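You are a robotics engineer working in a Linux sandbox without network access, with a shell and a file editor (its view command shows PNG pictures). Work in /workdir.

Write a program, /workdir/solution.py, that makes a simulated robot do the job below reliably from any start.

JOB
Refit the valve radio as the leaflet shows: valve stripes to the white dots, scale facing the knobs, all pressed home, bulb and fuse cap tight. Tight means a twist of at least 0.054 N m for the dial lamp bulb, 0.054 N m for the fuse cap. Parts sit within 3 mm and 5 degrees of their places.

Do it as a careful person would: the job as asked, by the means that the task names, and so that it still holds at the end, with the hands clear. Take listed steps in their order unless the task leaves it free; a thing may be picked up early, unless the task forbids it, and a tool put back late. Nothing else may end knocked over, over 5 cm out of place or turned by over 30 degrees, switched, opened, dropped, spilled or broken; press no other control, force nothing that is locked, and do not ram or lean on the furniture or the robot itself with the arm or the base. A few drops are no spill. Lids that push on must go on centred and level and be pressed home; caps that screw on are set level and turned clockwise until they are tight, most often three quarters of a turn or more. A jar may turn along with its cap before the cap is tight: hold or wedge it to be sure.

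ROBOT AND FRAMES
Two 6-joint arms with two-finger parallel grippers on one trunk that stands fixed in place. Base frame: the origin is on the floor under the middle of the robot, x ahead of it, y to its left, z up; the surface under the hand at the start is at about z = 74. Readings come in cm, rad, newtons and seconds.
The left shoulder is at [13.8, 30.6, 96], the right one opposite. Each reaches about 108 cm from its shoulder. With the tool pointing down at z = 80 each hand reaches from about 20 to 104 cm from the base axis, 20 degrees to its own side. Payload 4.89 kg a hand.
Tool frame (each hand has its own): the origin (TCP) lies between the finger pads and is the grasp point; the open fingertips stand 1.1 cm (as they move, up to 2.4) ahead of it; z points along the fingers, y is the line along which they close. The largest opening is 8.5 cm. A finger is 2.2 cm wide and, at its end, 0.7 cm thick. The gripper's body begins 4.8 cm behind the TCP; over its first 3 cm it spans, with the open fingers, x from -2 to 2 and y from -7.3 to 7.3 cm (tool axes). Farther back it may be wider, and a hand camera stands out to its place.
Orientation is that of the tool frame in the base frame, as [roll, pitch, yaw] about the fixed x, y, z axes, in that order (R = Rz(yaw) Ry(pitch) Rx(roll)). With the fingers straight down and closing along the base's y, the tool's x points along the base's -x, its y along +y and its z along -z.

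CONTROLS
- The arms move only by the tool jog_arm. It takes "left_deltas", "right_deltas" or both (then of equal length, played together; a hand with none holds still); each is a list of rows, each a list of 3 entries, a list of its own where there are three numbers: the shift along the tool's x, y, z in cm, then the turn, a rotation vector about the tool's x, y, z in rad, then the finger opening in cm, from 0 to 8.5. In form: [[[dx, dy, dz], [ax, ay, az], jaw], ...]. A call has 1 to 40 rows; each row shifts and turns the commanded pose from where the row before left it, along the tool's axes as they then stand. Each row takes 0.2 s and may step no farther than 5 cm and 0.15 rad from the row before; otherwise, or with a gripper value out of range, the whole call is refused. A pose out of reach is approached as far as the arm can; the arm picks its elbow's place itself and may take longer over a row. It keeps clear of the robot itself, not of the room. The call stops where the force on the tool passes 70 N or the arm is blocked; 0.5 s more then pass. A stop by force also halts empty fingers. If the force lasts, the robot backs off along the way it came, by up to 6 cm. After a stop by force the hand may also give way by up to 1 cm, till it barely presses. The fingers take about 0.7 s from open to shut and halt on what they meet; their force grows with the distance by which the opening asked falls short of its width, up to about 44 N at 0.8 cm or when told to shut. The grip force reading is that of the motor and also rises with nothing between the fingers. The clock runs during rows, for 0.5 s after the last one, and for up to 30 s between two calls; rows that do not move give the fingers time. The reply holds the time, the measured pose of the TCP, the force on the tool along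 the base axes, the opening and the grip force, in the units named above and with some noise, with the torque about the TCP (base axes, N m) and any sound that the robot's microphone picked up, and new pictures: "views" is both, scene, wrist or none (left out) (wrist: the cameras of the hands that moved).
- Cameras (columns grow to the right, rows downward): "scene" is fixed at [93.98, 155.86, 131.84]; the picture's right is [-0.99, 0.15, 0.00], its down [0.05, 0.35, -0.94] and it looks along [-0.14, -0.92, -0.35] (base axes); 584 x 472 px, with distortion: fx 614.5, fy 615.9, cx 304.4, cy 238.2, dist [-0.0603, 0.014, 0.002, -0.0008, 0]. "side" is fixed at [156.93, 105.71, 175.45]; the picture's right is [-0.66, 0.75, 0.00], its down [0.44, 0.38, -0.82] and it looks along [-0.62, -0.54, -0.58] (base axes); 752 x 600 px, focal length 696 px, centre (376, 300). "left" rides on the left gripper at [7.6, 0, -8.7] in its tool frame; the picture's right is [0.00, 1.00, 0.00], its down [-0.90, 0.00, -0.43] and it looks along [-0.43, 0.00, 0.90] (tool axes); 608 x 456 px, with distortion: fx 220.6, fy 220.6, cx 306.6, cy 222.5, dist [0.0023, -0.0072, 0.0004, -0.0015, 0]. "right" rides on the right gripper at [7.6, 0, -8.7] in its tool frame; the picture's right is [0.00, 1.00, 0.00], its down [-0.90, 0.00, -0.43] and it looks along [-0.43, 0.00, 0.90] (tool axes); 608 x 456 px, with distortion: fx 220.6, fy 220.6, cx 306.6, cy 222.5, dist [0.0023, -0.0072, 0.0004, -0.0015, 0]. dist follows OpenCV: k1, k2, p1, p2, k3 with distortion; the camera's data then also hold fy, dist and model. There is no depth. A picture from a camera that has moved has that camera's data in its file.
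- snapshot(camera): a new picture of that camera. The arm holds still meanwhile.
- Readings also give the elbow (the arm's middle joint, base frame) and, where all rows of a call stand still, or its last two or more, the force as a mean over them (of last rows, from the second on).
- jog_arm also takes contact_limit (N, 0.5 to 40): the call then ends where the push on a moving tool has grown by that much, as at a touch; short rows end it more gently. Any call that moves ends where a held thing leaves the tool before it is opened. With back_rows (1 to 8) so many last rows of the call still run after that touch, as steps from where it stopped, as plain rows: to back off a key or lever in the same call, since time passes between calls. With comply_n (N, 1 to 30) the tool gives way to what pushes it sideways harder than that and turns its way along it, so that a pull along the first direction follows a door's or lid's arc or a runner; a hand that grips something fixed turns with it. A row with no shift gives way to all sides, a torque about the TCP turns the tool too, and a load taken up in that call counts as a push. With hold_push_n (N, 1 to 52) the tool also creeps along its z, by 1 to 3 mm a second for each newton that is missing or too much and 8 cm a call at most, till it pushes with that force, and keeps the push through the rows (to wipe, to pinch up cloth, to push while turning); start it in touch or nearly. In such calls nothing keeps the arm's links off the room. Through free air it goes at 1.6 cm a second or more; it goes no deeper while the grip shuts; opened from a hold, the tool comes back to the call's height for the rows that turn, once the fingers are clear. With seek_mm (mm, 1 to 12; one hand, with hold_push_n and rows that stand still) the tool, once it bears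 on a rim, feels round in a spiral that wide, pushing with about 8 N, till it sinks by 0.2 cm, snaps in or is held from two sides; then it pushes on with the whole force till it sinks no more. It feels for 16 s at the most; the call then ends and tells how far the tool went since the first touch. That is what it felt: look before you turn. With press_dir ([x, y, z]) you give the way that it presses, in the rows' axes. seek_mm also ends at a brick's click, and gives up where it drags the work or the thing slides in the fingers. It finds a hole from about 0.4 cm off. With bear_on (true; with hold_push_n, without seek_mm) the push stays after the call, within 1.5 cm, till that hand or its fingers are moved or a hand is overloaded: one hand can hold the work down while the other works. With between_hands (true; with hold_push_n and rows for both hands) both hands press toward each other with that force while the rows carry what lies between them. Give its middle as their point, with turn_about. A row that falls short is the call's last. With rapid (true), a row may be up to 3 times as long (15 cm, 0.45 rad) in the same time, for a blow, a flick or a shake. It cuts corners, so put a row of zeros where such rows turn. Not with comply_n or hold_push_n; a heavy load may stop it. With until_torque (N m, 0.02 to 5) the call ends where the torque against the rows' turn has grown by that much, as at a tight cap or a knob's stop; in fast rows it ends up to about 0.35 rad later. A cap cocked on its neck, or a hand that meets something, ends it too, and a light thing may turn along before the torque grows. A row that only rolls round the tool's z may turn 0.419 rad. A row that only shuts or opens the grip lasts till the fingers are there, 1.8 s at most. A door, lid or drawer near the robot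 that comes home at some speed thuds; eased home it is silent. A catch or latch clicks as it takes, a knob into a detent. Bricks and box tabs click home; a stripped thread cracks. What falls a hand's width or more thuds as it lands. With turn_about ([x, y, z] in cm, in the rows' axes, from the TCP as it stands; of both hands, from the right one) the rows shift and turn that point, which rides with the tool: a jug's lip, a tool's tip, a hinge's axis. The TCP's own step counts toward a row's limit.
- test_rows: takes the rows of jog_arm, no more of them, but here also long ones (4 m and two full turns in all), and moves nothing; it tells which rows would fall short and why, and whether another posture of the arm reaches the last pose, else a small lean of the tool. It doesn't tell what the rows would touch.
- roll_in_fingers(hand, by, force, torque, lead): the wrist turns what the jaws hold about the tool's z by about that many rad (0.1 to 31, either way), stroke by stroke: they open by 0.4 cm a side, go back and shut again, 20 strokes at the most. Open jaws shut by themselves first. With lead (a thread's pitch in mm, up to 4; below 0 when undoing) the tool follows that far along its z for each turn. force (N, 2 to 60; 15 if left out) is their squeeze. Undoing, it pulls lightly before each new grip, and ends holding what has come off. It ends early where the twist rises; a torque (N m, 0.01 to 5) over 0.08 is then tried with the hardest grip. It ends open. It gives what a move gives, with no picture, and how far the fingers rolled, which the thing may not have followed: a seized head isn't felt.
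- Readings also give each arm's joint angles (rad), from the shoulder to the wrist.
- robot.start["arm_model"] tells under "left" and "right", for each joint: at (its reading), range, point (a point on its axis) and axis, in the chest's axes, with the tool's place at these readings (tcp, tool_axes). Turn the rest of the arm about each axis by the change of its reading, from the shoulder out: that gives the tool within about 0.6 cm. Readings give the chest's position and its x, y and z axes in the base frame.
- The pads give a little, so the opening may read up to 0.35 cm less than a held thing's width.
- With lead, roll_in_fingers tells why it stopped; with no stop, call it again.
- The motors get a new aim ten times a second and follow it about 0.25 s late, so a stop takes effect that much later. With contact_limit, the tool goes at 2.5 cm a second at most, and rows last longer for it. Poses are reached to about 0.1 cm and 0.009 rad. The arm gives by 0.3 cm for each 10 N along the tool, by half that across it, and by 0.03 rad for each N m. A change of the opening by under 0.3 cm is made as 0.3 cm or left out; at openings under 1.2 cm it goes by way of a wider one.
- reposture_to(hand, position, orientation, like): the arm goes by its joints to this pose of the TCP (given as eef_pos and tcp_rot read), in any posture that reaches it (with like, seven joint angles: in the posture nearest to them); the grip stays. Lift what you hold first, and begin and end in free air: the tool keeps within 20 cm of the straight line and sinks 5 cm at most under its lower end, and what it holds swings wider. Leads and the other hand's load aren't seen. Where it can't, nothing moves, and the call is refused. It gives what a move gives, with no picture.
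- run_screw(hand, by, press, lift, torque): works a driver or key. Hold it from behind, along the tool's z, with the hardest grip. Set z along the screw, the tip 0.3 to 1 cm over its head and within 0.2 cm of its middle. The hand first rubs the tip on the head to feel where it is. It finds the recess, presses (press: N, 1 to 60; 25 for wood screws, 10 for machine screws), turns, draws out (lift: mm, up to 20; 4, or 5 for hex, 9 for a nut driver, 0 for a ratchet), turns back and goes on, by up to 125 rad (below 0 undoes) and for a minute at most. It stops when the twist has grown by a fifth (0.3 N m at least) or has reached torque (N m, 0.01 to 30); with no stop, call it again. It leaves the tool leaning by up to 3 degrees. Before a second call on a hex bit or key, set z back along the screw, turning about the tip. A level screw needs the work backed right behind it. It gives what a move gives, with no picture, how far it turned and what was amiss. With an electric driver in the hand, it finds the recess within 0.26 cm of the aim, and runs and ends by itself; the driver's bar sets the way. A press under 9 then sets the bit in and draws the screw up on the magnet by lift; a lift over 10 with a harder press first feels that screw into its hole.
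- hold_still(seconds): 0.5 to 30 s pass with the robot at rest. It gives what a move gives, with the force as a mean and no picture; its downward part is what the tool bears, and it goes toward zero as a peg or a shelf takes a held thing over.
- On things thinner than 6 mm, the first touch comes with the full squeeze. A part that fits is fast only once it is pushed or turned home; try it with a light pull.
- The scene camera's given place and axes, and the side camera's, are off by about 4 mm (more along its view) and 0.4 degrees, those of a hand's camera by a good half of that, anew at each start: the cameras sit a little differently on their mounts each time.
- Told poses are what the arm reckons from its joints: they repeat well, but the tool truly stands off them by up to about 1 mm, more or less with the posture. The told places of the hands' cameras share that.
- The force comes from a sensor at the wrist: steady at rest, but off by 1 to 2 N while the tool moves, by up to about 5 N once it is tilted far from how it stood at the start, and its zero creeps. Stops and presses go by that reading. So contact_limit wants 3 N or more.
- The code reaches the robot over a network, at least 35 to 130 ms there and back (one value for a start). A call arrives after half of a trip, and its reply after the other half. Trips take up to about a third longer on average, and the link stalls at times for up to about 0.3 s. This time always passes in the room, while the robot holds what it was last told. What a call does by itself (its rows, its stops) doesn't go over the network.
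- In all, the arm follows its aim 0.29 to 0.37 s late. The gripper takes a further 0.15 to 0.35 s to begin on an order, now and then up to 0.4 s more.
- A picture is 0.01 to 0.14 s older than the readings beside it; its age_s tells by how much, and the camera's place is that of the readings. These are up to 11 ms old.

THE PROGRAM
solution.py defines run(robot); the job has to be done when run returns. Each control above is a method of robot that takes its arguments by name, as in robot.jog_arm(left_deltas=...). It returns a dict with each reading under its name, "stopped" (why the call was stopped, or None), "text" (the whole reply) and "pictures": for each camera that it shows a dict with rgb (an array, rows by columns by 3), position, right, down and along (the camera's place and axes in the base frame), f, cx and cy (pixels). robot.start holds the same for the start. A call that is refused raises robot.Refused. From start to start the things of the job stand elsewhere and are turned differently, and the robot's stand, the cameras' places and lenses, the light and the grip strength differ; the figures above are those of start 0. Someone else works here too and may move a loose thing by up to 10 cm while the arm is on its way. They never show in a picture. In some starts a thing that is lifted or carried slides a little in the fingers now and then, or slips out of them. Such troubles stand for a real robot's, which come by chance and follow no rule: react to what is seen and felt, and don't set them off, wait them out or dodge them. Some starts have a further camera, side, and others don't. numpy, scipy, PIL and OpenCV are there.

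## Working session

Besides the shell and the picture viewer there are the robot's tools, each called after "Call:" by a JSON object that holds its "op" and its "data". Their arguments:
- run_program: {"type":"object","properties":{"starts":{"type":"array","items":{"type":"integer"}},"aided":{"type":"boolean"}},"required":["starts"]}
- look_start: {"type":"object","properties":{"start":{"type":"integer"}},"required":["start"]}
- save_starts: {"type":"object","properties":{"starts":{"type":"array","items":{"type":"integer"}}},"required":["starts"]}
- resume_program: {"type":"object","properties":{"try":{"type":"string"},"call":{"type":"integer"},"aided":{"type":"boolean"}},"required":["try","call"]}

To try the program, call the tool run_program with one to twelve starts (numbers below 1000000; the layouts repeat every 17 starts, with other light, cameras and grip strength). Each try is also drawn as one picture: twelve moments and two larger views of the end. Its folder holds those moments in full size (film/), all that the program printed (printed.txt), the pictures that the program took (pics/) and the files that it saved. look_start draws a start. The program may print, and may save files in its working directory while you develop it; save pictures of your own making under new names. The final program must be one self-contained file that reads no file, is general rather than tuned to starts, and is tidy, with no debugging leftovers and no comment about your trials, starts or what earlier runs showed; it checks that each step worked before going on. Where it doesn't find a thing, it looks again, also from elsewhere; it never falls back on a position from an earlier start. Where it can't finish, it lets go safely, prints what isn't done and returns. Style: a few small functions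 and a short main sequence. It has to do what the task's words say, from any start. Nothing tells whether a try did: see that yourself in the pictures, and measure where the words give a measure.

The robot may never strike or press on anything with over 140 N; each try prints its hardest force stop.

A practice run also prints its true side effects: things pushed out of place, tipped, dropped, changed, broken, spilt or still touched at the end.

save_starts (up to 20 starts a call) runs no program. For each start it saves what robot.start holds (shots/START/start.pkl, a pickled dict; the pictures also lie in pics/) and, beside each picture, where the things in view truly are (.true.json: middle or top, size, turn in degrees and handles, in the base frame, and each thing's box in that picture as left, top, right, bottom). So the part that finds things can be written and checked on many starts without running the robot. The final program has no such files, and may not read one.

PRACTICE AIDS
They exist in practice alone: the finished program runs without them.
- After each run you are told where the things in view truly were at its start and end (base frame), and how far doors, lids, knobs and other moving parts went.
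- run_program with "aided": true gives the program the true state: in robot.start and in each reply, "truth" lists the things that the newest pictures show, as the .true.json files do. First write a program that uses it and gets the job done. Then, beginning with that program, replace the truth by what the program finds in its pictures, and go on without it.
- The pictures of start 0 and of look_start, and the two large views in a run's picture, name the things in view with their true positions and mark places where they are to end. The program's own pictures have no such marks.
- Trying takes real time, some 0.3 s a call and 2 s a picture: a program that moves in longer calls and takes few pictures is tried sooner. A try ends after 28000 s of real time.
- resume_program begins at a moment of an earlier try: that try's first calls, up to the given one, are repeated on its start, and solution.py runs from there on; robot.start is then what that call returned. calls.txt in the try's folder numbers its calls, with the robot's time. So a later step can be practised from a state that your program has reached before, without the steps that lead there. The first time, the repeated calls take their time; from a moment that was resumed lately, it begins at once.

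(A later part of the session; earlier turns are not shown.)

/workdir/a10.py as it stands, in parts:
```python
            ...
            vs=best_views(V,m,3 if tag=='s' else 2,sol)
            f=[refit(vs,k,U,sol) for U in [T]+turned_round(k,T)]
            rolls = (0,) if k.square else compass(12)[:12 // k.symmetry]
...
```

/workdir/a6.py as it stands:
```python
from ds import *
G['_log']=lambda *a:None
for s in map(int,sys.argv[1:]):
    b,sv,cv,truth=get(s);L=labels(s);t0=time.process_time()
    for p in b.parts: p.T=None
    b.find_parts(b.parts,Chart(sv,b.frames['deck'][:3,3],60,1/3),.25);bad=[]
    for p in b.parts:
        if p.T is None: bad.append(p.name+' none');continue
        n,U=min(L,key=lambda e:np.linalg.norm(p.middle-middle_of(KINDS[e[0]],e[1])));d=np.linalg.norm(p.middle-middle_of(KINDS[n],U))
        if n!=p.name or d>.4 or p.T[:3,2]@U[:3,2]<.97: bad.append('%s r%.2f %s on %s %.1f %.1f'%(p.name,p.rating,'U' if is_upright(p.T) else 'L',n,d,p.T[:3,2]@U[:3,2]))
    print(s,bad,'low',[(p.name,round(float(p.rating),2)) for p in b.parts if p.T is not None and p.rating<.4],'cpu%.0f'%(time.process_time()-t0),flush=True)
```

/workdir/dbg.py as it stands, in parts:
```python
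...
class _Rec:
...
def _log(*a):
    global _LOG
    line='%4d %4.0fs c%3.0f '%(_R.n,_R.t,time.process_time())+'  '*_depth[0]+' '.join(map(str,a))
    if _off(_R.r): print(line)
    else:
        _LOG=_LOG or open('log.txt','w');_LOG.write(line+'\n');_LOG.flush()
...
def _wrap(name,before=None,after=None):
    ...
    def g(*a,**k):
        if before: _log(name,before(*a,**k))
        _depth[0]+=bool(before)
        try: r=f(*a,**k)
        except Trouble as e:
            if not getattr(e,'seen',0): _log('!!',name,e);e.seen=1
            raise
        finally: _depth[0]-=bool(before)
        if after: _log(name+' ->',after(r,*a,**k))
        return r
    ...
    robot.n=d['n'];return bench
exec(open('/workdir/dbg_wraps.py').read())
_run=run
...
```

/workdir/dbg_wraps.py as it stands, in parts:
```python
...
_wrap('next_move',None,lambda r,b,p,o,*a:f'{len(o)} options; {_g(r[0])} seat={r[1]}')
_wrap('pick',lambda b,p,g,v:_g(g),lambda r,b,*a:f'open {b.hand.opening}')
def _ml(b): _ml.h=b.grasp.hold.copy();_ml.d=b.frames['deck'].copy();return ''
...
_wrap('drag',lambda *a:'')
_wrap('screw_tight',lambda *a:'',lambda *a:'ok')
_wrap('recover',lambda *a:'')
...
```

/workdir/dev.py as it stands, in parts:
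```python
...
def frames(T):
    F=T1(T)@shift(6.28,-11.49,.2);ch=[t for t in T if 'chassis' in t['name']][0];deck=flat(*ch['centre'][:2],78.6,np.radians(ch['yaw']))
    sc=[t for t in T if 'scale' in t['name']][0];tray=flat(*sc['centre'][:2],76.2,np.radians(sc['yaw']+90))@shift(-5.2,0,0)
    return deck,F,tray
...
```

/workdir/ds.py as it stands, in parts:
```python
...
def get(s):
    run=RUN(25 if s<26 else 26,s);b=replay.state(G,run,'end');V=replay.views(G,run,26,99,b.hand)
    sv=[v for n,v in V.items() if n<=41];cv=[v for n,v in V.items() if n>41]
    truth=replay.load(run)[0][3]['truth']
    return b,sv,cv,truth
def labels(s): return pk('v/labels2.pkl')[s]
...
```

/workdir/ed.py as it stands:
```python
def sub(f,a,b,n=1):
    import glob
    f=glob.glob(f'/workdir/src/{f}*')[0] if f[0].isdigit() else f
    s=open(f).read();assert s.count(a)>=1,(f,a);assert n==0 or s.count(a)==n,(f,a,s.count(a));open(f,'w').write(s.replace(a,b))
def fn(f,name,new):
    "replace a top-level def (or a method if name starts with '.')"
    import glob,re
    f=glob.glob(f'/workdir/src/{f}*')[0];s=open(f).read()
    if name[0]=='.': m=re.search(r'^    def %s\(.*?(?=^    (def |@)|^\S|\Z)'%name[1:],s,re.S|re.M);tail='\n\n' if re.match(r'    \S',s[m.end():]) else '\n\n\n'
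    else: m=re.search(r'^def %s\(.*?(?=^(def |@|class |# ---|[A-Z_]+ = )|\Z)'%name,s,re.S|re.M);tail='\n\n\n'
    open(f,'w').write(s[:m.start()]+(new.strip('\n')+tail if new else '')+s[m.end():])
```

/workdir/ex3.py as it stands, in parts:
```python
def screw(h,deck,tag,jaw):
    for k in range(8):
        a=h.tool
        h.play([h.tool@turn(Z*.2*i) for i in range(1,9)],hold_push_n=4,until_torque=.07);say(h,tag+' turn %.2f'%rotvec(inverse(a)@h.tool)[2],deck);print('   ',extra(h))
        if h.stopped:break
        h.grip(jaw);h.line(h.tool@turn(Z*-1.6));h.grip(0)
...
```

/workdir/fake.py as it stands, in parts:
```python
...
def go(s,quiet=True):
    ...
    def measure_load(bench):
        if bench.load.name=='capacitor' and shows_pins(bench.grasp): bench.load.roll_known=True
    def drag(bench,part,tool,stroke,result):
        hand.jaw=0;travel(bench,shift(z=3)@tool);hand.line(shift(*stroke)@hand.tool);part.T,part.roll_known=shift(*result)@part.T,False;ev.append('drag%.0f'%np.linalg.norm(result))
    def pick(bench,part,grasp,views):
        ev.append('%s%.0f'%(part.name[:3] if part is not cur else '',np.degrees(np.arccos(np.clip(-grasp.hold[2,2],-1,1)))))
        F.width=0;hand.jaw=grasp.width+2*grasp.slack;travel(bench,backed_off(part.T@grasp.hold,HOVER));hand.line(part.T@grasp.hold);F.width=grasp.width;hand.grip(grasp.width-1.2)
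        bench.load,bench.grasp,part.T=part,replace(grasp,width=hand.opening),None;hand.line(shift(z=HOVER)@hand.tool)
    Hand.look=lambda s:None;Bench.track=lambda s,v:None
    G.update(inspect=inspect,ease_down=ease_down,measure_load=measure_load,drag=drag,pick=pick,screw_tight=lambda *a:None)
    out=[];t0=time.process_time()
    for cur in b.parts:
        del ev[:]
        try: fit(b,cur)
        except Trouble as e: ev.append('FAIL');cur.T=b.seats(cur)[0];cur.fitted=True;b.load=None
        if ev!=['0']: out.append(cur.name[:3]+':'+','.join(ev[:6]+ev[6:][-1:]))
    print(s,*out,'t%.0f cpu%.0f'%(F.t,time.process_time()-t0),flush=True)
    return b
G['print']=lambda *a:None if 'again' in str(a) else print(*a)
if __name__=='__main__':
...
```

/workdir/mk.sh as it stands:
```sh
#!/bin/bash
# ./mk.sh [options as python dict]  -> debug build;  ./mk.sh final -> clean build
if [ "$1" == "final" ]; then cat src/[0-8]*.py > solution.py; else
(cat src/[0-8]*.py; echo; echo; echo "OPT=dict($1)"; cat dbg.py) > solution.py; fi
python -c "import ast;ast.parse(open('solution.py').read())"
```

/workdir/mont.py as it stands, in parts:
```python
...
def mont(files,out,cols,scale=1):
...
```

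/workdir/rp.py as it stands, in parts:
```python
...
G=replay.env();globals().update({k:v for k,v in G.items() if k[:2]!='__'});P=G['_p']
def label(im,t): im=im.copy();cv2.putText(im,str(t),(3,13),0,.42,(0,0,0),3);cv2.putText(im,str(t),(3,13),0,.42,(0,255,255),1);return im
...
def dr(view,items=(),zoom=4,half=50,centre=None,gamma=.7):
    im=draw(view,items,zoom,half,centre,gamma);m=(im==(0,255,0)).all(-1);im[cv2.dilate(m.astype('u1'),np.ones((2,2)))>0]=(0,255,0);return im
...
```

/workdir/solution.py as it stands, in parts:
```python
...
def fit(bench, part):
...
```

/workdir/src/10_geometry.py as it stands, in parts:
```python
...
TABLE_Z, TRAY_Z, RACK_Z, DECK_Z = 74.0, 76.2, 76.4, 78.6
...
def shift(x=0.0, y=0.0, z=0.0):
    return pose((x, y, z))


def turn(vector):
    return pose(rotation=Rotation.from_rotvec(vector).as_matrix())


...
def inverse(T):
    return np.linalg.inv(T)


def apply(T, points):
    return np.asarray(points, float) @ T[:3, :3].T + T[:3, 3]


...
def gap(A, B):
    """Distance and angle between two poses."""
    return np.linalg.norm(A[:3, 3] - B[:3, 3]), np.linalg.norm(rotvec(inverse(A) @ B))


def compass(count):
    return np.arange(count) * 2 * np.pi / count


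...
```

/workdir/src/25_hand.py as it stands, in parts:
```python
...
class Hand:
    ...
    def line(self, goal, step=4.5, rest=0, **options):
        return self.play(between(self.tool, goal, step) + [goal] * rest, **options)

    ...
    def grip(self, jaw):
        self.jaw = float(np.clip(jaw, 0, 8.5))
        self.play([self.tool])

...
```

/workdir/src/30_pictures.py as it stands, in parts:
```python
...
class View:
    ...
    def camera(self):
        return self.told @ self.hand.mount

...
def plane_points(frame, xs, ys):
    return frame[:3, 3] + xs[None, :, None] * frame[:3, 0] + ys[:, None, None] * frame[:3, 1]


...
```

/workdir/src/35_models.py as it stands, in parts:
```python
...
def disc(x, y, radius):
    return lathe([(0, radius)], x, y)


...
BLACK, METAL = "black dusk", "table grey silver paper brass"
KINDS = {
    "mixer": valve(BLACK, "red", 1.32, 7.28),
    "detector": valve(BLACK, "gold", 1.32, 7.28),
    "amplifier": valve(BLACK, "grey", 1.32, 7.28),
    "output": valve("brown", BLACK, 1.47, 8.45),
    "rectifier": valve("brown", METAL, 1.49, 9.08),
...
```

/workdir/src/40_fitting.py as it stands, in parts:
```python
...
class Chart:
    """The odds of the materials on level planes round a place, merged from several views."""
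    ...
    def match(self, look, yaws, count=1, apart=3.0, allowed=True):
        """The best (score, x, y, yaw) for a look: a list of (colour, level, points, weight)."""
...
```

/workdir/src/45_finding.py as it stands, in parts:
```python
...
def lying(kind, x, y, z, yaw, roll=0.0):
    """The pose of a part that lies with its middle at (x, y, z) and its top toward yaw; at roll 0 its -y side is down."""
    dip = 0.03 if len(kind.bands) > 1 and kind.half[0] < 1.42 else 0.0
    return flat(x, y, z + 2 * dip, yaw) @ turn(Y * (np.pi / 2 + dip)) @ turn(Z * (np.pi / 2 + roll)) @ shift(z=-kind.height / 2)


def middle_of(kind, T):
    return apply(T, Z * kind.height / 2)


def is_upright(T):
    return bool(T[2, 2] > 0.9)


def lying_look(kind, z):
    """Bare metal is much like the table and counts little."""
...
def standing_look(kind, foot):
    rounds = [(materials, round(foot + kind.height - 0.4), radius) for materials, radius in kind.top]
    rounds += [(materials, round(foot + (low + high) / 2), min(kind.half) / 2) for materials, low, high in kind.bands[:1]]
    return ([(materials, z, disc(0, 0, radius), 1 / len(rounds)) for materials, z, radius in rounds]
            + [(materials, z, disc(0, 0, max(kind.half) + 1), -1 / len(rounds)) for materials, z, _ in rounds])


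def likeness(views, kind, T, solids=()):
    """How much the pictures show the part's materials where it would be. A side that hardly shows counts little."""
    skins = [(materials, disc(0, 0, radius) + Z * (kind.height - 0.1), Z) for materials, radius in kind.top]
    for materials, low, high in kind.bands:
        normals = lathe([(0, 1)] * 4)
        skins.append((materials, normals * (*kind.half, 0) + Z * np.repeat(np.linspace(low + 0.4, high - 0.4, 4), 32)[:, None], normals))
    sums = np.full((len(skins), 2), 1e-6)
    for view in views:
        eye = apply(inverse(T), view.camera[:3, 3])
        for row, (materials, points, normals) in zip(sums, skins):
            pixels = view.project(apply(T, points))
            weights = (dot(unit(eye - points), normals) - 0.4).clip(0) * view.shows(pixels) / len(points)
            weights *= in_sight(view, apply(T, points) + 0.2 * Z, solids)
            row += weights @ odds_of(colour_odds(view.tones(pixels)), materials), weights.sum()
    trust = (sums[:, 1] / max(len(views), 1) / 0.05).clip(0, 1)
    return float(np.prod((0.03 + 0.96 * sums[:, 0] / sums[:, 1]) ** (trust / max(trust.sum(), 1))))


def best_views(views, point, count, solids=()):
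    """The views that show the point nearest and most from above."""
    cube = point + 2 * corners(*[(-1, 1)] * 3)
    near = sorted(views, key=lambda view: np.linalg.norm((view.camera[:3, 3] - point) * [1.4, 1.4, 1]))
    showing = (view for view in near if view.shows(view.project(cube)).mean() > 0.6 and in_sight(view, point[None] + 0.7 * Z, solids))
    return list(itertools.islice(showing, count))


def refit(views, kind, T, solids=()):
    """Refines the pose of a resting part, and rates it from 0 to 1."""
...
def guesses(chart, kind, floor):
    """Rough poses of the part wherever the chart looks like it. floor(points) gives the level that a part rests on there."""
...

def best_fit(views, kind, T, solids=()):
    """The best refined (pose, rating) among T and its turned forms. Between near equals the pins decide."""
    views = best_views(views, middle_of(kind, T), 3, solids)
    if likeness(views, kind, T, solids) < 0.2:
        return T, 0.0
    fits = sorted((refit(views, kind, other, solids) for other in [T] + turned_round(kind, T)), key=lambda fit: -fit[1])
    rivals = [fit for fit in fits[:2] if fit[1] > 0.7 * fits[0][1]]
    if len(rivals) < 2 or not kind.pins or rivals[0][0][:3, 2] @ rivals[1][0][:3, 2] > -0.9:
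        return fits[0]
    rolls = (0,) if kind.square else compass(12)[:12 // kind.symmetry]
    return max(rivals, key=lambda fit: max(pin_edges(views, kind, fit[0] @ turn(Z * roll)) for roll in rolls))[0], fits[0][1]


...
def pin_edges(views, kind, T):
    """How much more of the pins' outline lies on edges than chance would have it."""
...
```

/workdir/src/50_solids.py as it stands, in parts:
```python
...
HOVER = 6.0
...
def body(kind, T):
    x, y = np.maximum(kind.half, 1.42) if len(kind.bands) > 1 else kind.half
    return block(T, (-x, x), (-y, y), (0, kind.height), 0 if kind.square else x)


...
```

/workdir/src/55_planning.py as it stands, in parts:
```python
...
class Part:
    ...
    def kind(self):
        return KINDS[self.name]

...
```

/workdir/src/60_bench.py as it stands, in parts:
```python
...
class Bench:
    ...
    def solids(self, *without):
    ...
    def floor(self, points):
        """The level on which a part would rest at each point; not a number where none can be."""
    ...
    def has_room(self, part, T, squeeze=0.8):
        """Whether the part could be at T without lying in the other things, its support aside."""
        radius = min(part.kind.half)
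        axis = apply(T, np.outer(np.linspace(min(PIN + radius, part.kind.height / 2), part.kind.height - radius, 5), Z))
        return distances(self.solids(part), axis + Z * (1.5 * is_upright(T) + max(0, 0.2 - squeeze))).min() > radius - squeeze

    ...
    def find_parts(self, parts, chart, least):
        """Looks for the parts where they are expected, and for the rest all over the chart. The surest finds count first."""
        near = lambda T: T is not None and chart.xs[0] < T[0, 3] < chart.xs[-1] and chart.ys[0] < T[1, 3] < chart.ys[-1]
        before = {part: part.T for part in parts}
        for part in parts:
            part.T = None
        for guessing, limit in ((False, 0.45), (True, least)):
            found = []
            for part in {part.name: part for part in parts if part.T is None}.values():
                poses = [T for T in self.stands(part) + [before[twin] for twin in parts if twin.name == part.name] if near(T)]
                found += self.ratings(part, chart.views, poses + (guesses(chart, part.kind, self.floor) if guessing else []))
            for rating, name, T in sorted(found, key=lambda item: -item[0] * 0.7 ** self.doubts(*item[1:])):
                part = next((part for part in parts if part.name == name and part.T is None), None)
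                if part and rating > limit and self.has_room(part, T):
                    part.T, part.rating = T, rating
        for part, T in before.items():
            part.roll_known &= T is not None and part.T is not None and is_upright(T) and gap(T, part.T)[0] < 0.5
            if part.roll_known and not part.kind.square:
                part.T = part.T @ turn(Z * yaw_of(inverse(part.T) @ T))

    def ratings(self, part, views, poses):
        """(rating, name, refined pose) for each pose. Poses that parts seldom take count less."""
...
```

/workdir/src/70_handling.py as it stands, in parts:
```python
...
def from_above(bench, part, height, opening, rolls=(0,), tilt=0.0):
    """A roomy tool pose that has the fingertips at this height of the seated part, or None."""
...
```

```bash
cd /workdir && cat > a11.py <<'E'
from ds import *
G['_log']=lambda *a:None
ims=[]
for s in (17,18,22,24,26,27):
    b,sv,cv,truth=get(s);L=labels(s);out=[]
    for p in b.parts: p.T=None
    for j,(name,T) in enumerate(L):
        if name not in('coil can','capacitor') or is_upright(T): continue
        k=KINDS[name];sol=b.solids()+[body(KINDS[n],U) for i,(n,U) in enumerate(L) if i!=j];m=middle_of(k,T)
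        for tag,V in(('s',sv),('c',cv)):
            vs=best_views(V,m,3 if tag=='s' else 2,sol)
            U,r=refit(vs,k,T,sol)
            if r<.4:
                print(s,name,tag,r,gap(U,T),likeness(vs,k,U,sol),likeness(vs,k,T,sol),len(vs))
                for v in vs[:2]: ims.append(label(dr(v,[(k.pieces,U)],zoom=3,half=55,centre=m),f'{s} {tag} {r:.2f}'))
mont(ims[:12],'v/a.png',4)
E
python a11.py
```

```text
17 coil can c 0.24353928306993328 (np.float64(0.07950016463546061), np.float64(0.02243625878996439)) 0.29742882655774827 0.2952447450029498 2
18 coil can s 0.21593757503845243 (np.float64(0.1021456123509232), np.float64(0.009324580350681066)) 0.26407652488778893 0.28776438850044245 3
22 coil can s 0.122785707201021 (np.float64(0.04787185743470019), np.float64(0.00976939664872432)) 0.15953179475753093 0.1588504568570042 2
24 coil can s 0.20353171837708858 (np.float64(0.19640331061146946), np.float64(0.022281555486699918)) 0.23845727951871917 0.30032544457680477 3
24 capacitor s 0.281914842046085 (np.float64(0.04084697695584333), np.float64(0.017237614005227088)) 0.2943751665564092 0.2995426523920611 3
26 coil can s 0.12477450298036152 (np.float64(0.1305119185005274), np.float64(0.0121904407605355)) 0.18928376982735115 0.3617791937723823 3
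27 coil can s 0.3605991502336468 (np.float64(0.06103213935434791), np.float64(0.00930426321972314)) 0.3846390935825566 0.36673847266328236 3
```

View /workdir/v/a.png

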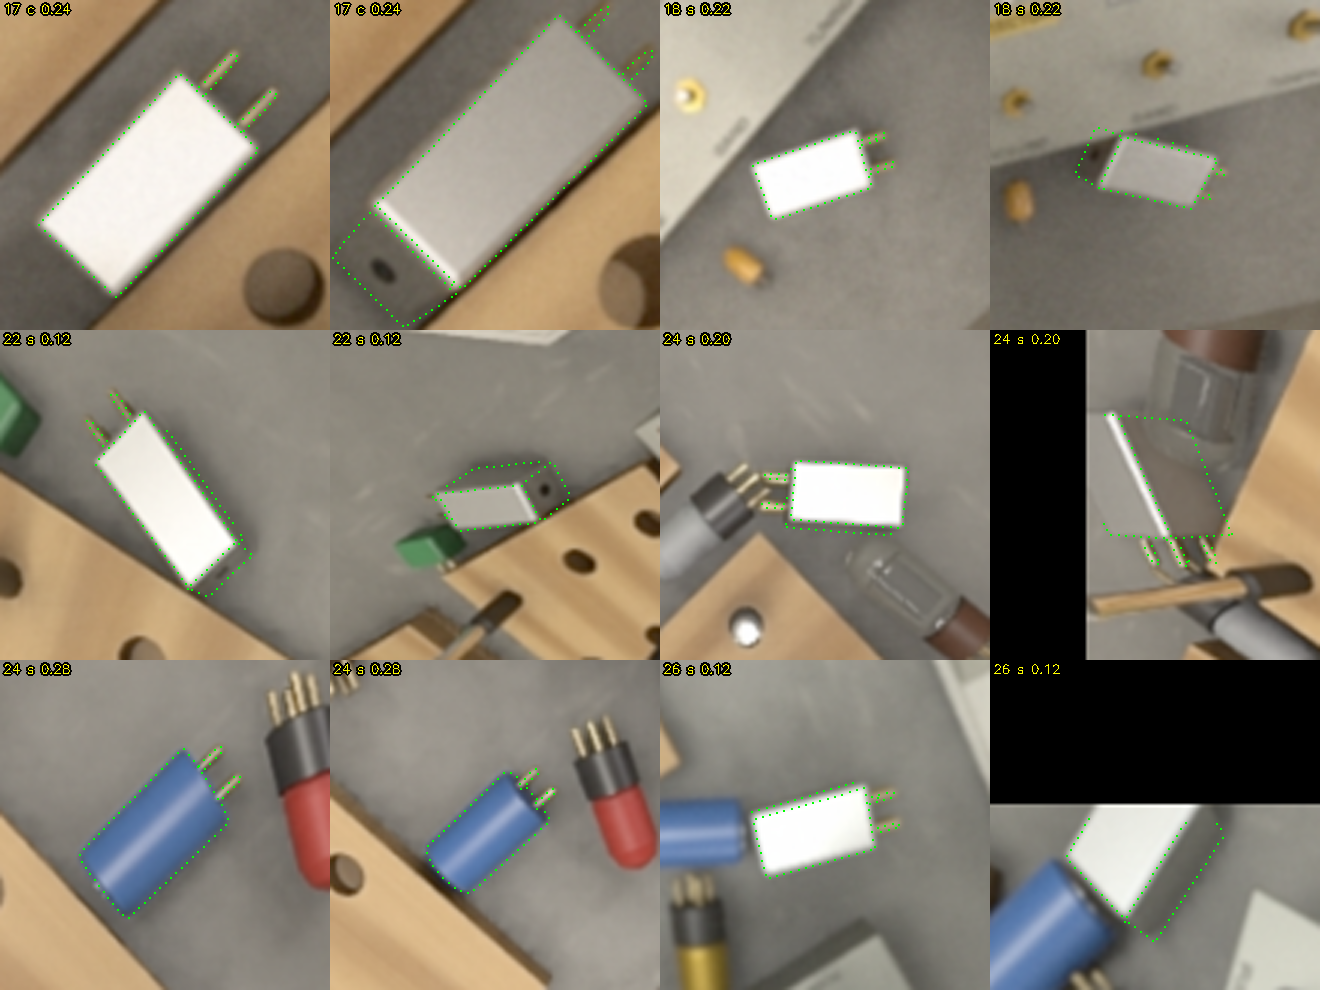

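```bash
cd /workdir && cat > e4.py <<'E'
from ed import *
sub('45','''    skins = [(materials, disc(0, 0, radius) + Z * (kind.height - 0.1), Z) for materials, radius in kind.top]
''','''    ends = kind.top if is_upright(T) or not kind.bands else ()
    skins = [(materials, disc(0, 0, radius) + Z * (kind.height - 0.1), Z) for materials, radius in ends]
''')
fn('45','turned_round','''
def swung(kind, T, angle):
    """The pose turned about the upright through the middle of the part's first band."""
    centre = shift(*apply(T, Z * sum(kind.bands[0][1:]) / 2))
    return centre @ turn(Z * angle) @ inverse(centre) @ T


def turned_round(kind, T):
    """The other poses that have nearly the same coloured body."""
    if is_upright(T):
        return [T @ turn(Z * a) for a in (0.4, 0.8, 1.2, 1.6, 2.0, 2.4, 2.8)[:7 if kind.symmetry == 2 else 3]] if kind.square and kind.pins else []
    if not kind.bands or len(kind.bands) > 1 and kind.bands[1][0] != METAL:
        return []
    return [swung(kind, T, a) for a in compass(2 if kind.bands[0][2] > 5 else 16 if kind.height > 5 else 8)[1:]]
''')
fn('45','best_fit','''
def best_fit(views, kind, T, solids=()):
    """The best refined (pose, rating) among T and its turned forms. Where both ends look alike, the pins decide."""
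    views = best_views(views, middle_of(kind, T), 3, solids)
    if likeness(views, kind, T, solids) < 0.2:
        return T, 0.0
    T, rating = max((refit(views, kind, other, solids) for other in [T] + turned_round(kind, T)), key=lambda fit: fit[1])
    if kind.symmetry > 1 and not is_upright(T):
        pins = lambda T: max(pin_edges(views, kind, T @ turn(Z * roll)) for roll in ((0,) if kind.square else compass(12)[:6]))
        T = max(T, refit(views, kind, swung(kind, T, np.pi), solids)[0], key=pins)
    return T, rating
''')
E
python e4.py; export OMP_NUM_THREADS=1; (timeout 570 python a6.py 17 18 19 20 21 22 23 24 > v/o1.txt 2>&1 &  timeout 570 python a6.py 25 26 27 28 29 30 31 32 33 > v/o2.txt 2>&1; wait); cat v/o1.txt v/o2.txt
```

```text
17 [] low [] cpu27
18 ['rectifier r0.29 L on rectifier 0.7 1.0'] low [('detector', 0.27), ('rectifier', 0.29)] cpu27
19 [] low [] cpu22
20 ['bulb none'] low [('coil can', 0.34)] cpu27
21 [] low [] cpu25
22 ['rectifier none'] low [] cpu25
23 ['rectifier r0.46 L on rectifier 4.5 -1.0'] low [] cpu24
24 ['bulb none'] low [('coil can', 0.4)] cpu29
25 ['rectifier r0.32 L on coil can 9.3 1.0'] low [('rectifier', 0.32)] cpu24
26 [] low [] cpu19
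27 [] low [] cpu24
28 [] low [] cpu26
29 [] low [] cpu20
30 [] low [] cpu22
31 [] low [] cpu26
32 ['bulb none'] low [] cpu25
33 [] low [] cpu30
```

```bash
cd /workdir && cat > a11.py <<'E'
from ds import *
G['_log']=lambda *a:None
ims=[]
for s,nm in ((20,'bulb'),(24,'bulb'),(18,'rectifier'),(22,'rectifier'),(23,'rectifier'),(25,'rectifier')):
    b,sv,cv,truth=get(s);L=labels(s);out=[]
    for p in b.parts: p.T=None
    for j,(name,T) in enumerate(L):
        if name!=nm: continue
        k=KINDS[name];sol=b.solids()+[body(KINDS[n],U) for i,(n,U) in enumerate(L) if i!=j];m=middle_of(k,T)
        vs=best_views(sv,m,3,sol)
        U,r=refit(vs,k,T,sol)
        ch=Chart(sv,b.frames['deck'][:3,3],60,1/3)
        gs=guesses(ch,k,b.floor);d=[(round(float(np.linalg.norm(middle_of(k,g)-m)),1),round(float(g[:3,2]@T[:3,2]),1)) for g in gs]
        print(s,name,round(r,2),round(likeness(vs,k,U,sol),2),len(vs),d,m)
        for v in vs[:2]: ims.append(label(dr(v,[(k.pieces,U)],zoom=3,half=55,centre=m),f'{s} {r:.2f}'))
mont(ims[:12],'v/a.png',4)
E
python a11.py
```

```text
20 bulb 0.0 1.0 0 [(17.2, 1.0), (14.2, 1.0), (14.2, 0.5), (26.4, -1.0), (53.8, 0.0), (21.5, -0.0)] [54.3  -2.4  74.62]
24 bulb 0.0 1.0 0 [(8.1, -0.5), (34.3, 1.0), (15.6, 1.0), (19.2, 1.0), (12.0, 1.0), (30.3, -1.0)] [45.95  2.24 74.62]
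18 rectifier 0.6 0.76 3 [(0.8, 1.0), (35.0, -1.0), (37.8, -0.6), (35.2, 1.0), (35.8, 0.6), (27.1, 0.8), (34.3, 0.0), (25.5, 0.0)] [108.19  49.4   75.49]
22 rectifier 0.61 0.74 3 [(38.5, -1.0), (51.1, 0.1), (36.5, 1.0), (48.7, -0.1), (35.3, -0.1), (14.7, -0.8), (62.2, 0.0), (3.9, 0.0)] [103.07 -12.53  75.49]
23 rectifier 0.63 0.77 3 [(0.6, 1.0), (38.5, -1.0), (37.0, 1.0), (29.5, 0.1), (25.2, 0.2), (39.3, 0.1), (4.4, 0.0), (28.1, 0.0)] [107.87  53.    75.49]
25 rectifier 0.59 0.74 3 [(37.5, 0.1), (36.6, -1.0), (26.3, 0.3), (34.5, 1.0), (23.9, -0.1), (17.9, -1.0), (71.2, 0.0), (25.8, 0.0)] [74.5  64.04 75.49]
```

View /workdir/v/a.png

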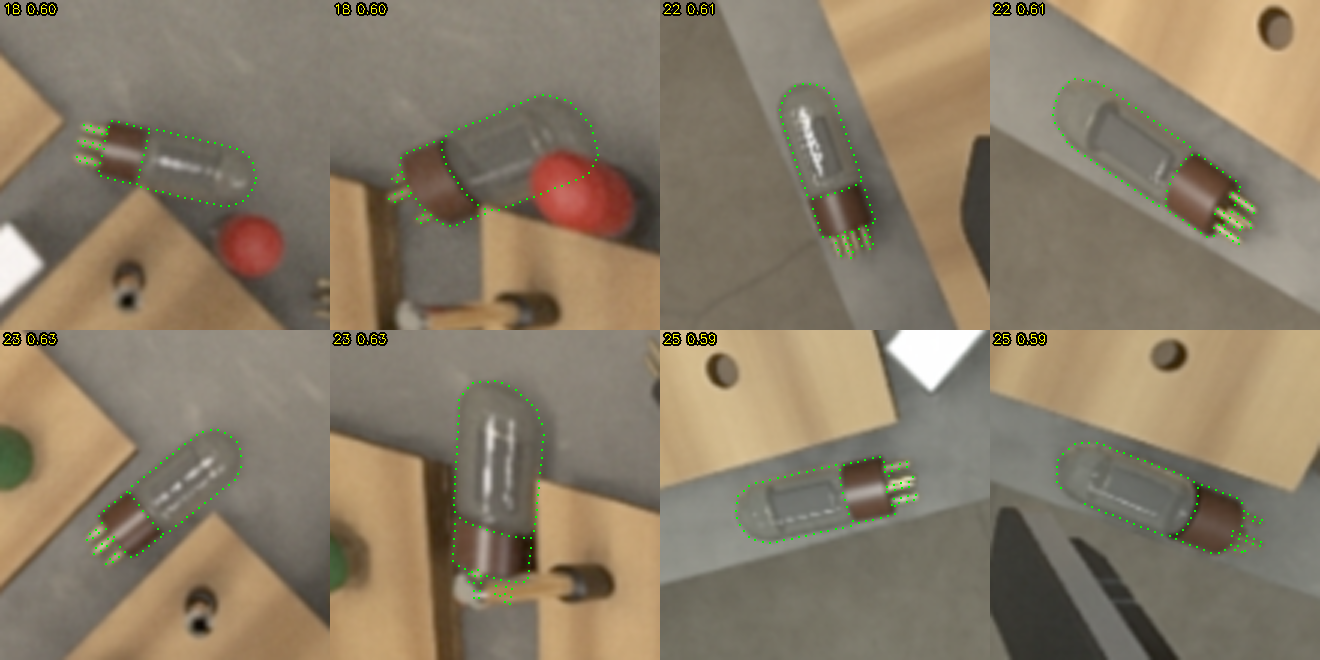

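```bash
cd /workdir && cat > a11.py <<'E'
from ds import *
G['_log']=lambda *a:None
ims=[]
for s,nm in ((20,'bulb'),(24,'bulb'),(32,'bulb')):
    b,sv,cv,truth=get(s);L=labels(s);out=[]
    for p in b.parts: p.T=None
    for j,(name,T) in enumerate(L):
        if name!=nm: continue
        k=KINDS[name];m=middle_of(k,T)
        print(s,'tray local',apply(inverse(b.frames['tray']),m),'deck local',apply(inverse(b.frames['deck']),m),len(sv),[apply(inverse(b.frames['tray']),v.camera[:3,3]).round(0).tolist() for v in sv[:7]])
        vs=best_views(sv+cv,m,4)
        for v in vs[:4]: ims.append(label(dr(v,[(k.pieces,T)],zoom=2,half=80,centre=m),f'{s} {apply(inverse(b.frames["tray"]),v.camera[:3,3]).round(0)}'))
for s in(22,25,23,18):
    b,sv,cv,truth=get(s);L=labels(s);k=KINDS['rectifier'];T=dict(L)['rectifier'];m=middle_of(k,T)
    ch=Chart(sv,b.frames['deck'][:3,3],60,1/3);pts=plane_points(np.eye(4),ch.xs,ch.ys);lv=b.floor(pts)
    near=np.linalg.norm((pts-m)[...,:2],axis=-1)<1.5
    print(s,'true',np.round(ch.match(lying_look(k,77),compass(24),1,2.5,near)[0],2),'floor',b.floor(m[None]),[np.round(x[:3],2).tolist() for x in ch.match(lying_look(k,75.5),compass(24),4,2.5,lv==74)],np.round(ch.match(lying_look(k,75.5),compass(24),1,2.5,near)[0],2))
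mont(ims[:12],'v/a.png',4)
E
python a11.py
```

```text
20 tray local [ 9.95 16.26 -1.58] deck local [40.32  8.47 -3.98] 8 [[-0.0, -0.0, 34.0], [-19.0, 20.0, 36.0], [-17.0, -8.0, 36.0], [-42.0, 4.0, 36.0], [-47.0, -17.0, 34.0], [-68.0, -15.0, 34.0], [-68.0, 7.0, 34.0]]
24 tray local [11.12  8.4  -1.58] deck local [-9.94 36.83 -3.98] 8 [[-0.0, -0.0, 33.0], [-9.0, -16.0, 35.0], [-37.0, -19.0, 35.0], [-26.0, 6.0, 35.0], [-48.0, -22.0, 33.0], [-69.0, -22.0, 33.0], [-69.0, 1.0, 33.0]]
32 tray local [13.98 -2.3  -1.58] deck local [42.59 -8.36 -3.98] 8 [[0.0, -0.0, 33.0], [-18.0, 18.0, 36.0], [-17.0, -10.0, 35.0], [-41.0, 3.0, 35.0], [-45.0, -18.0, 33.0], [-66.0, -16.0, 33.0], [-65.0, 6.0, 33.0]]
22 true [  0.94 102.98 -12.66   0.  ] floor [74.] [[0.92, 89.31, -17.66], [0.92, 102.98, -12.99], [0.89, 93.31, -14.99], [0.88, 91.64, -18.66]] [  0.92 102.98 -12.99   6.02]
25 true [ 0.86 74.58 64.15  0.79] floor [74.] [[0.91, 66.25, 48.15], [0.87, 68.58, 51.81], [0.86, 92.25, 30.48], [0.84, 68.92, 47.48]] [ 0.79 74.25 64.15  0.79]
23 true [  0.96 108.28  53.14   5.5 ] floor [74.] [[0.98, 108.28, 53.47], [0.86, 104.95, 56.8], [0.84, 92.28, 30.47], [0.71, 70.28, 41.47]] [  0.98 108.28  53.47   5.5 ]
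18 true [  1.05 108.68  49.21   4.71] floor [74.] [[0.98, 109.02, 49.54], [0.96, 73.35, 52.21], [0.95, 73.02, 47.87], [0.91, 110.68, 53.54]] [  0.98 109.02  49.54   4.71]
```

View /workdir/v/a.png

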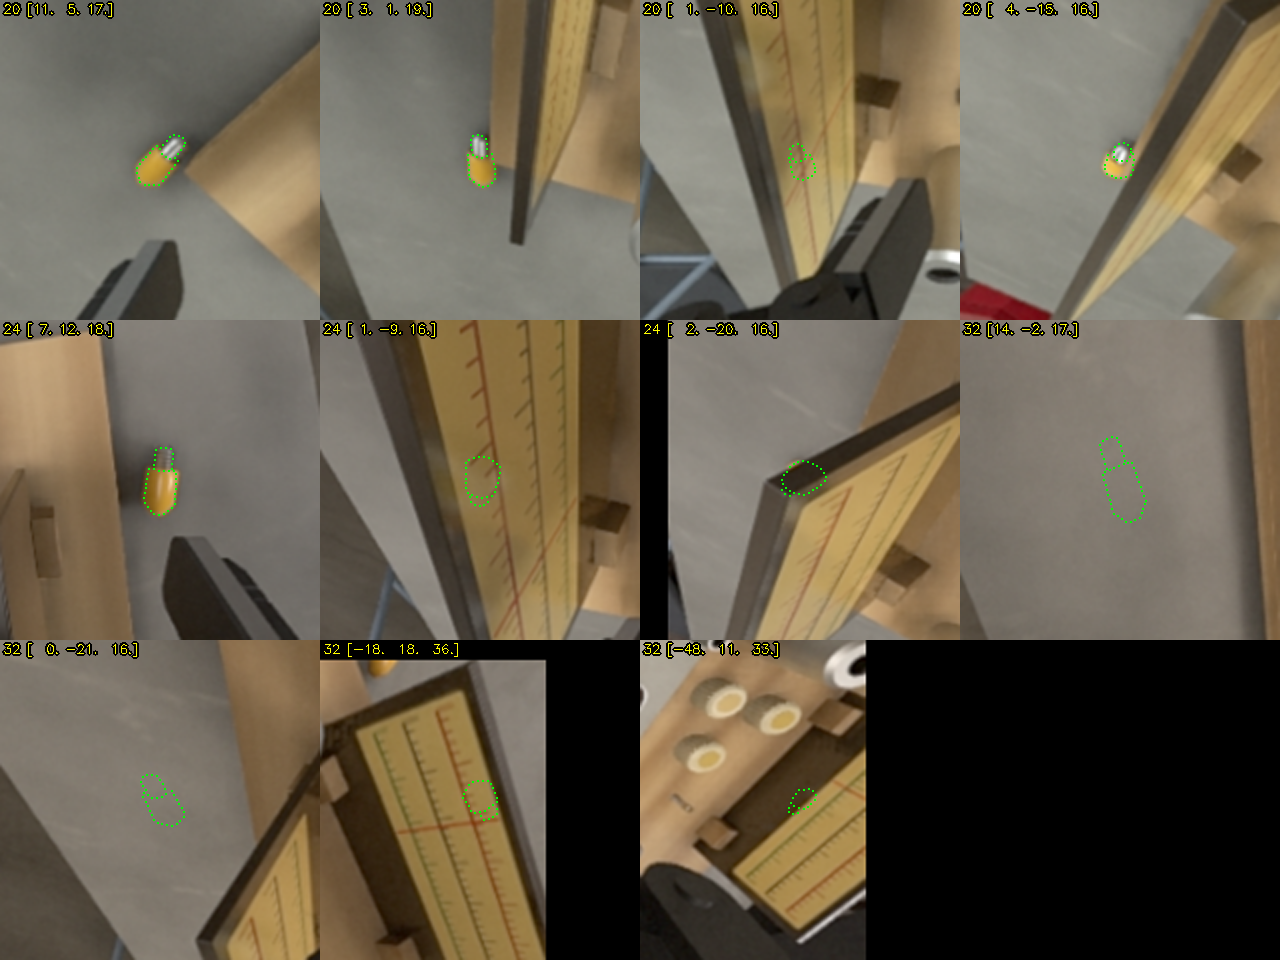

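```bash
cd /workdir && cat > e5.py <<'E'
from ed import *
fn('45','guesses','''
def guesses(chart, kind, floor, has_room):
    """Rough poses of the part wherever the chart looks like it. floor(points) gives the level that a part rests on there."""
    levels = floor(plane_points(np.eye(4), chart.xs, chart.ys))
    flat_ones, upright_ones = [], []
    for level in np.unique(levels[np.isfinite(levels)]):
        allowed, weight = levels == level, 1.0 if level == TABLE_Z else 0.75
        for half, roll in {kind.half[0]: np.pi / 2, kind.half[1]: 0.0}.items() if kind.bands else ():
            look, roll = lying_look(kind, round(2 * (level + (1.4 if kind.square else 1) * half)) / 2), roll if kind.square else 0.6
            flat_ones += [(weight * score, lying(kind, x, y, level + half, yaw, roll))
                          for score, x, y, yaw in chart.match(look, compass(24), 10, 2.5, allowed)]
        if min(kind.half) > 0.9:
            upright_ones += [(score, shift(x, y, level)) for score, x, y, _ in chart.match(standing_look(kind, level), [0], 4, 2.5, allowed)]
    best = lambda found: [T for score, T in sorted(found, key=lambda item: -item[0]) if score > 0.15 and has_room(T)]
    return best(flat_ones)[:6] + best(upright_ones)[:2 if kind.bands else 4]
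''')
sub('60','''                found += self.ratings(part, chart.views, poses + (guesses(chart, part.kind, self.floor) if guessing else []))
''','''                if guessing:
                    poses += guesses(chart, part.kind, self.floor, lambda T: self.has_room(part, T if is_upright(T) else lump(part.kind, T), 1.2))
                found += self.ratings(part, chart.views, poses)
'''.replace("T if is_upright(T) else lump(part.kind, T)","T"))
sub('45','''    if kind.symmetry > 1 and not is_upright(T):''','''    T, rating = max((T, rating), refit(views, kind, T, solids), key=lambda fit: fit[1])
    if kind.symmetry > 1 and not is_upright(T):''')
E
python e5.py; export OMP_NUM_THREADS=1; (timeout 570 python a6.py 17 18 19 20 21 22 23 24 > v/o1.txt 2>&1 &  timeout 570 python a6.py 25 26 27 28 29 30 31 32 33 > v/o2.txt 2>&1; wait); cat v/o1.txt v/o2.txt
```

```text
17 [] low [] cpu33
18 ['rectifier r0.29 L on rectifier 0.3 1.0'] low [('detector', 0.27), ('rectifier', 0.29)] cpu30
19 [] low [] cpu23
20 ['bulb none'] low [('coil can', 0.34)] cpu28
21 [] low [] cpu25
22 [] low [] cpu26
23 ['rectifier r0.46 L on rectifier 4.6 -1.0'] low [] cpu24
24 ['bulb none'] low [('coil can', 0.4)] cpu26
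25 [] low [] cpu31
26 [] low [] cpu23
27 [] low [] cpu25
28 [] low [] cpu26
29 [] low [] cpu20
30 [] low [] cpu23
31 [] low [] cpu26
32 ['bulb none'] low [] cpu23
33 [] low [] cpu25
```

```bash
cd /workdir && python - <<'E'
from ed import *
sub('fake.py',"hand.line(shift(z=HOVER)@hand.tool)\n","hand.line(shift(z=HOVER)@hand.tool);return True\n")
sub('fake.py',"screw_tight=lambda *a:None)","screw_tight=screw,press_home=press,survey=lambda b:None)")
sub('fake.py',"    Hand.look=","""    def screw(bench,part):
        for stroke in (2.6,2.0,1.5,1.1,0.7,0):
            if from_above(bench,part,part.kind.grip[1]-.9,part.kind.widths[0]+1,np.arange(-.1,stroke+.6,.15)) is not None: break
        ev.append('s%.1f'%stroke)
    def press(bench,part):
        if all(from_above(bench,part,part.kind.height,0.,tilt=t) is None for t in(0,.15,.3)): ev.append('nopress')
    Hand.look=""")
sub('fake.py',"G['print']=lambda *a:None if 'again' in str(a) else print(*a)","G['print']=lambda *a:None")
sub('dbg_wraps.py',"lambda r,b,*a:f'open {b.hand.opening}'","lambda r,b,*a:f'{r} open {b.hand.opening}'")
sub('dbg_wraps.py',"_wrap('screw_tight',lambda *a:'',lambda *a:'ok')","_wrap('screw_tight',lambda *a:'',lambda r,b,p:f'ok {p.screwed:.1f}')")
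sub('dbg.py',"if not getattr(e,'seen',0): _log('!!',name,e);e.seen=1","if not getattr(e,'seen',0): _log('!!',name,e);e.seen=1")
E
export OMP_NUM_THREADS=1; (timeout 500 python fake.py 2 9 > v/o1.txt 2>&1 & timeout 500 python fake.py 4 12 > v/o2.txt 2>&1; wait); cat v/o1.txt v/o2.txt; ./mk.sh "upto=19,troubles=3"
```

```text
2 aer:30 coi:40 cap:drag2,110,30 bul:90,60,s1.5 det:60,0 out:30,0 rec:15 mix:drag5,75,30,0 amp:50,0 plu:30 fus:0,s2.6 t494 cpu21
9 aer:40 sca:15 coi:60 coi:50 cap:drag2,75,50 bul:90,60,s1.1 det:60,15 out:60,15 rec:15 mix:50,15 amp:15 scr:15 plu:60,15 fus:0,s2.0 kno:15 t470 cpu38
4 aer:30 coi:90,50 coi:40 cap:60 bul:90,60,s1.5 out:drag2,drag3,130,30,0 rec:drag2,110,60,0 mix:drag2,130,30,0 amp:50,0 plu:30 fus:0,s2.6 t546 cpu30
12 aer:30 coi:60 coi:90,40 cap:40,0 bul:60,s1.5 out:drag5,50,0 rec:110,30,0 mix:60,0 amp:50,0 fus:0,s2.6 t481 cpu20
```

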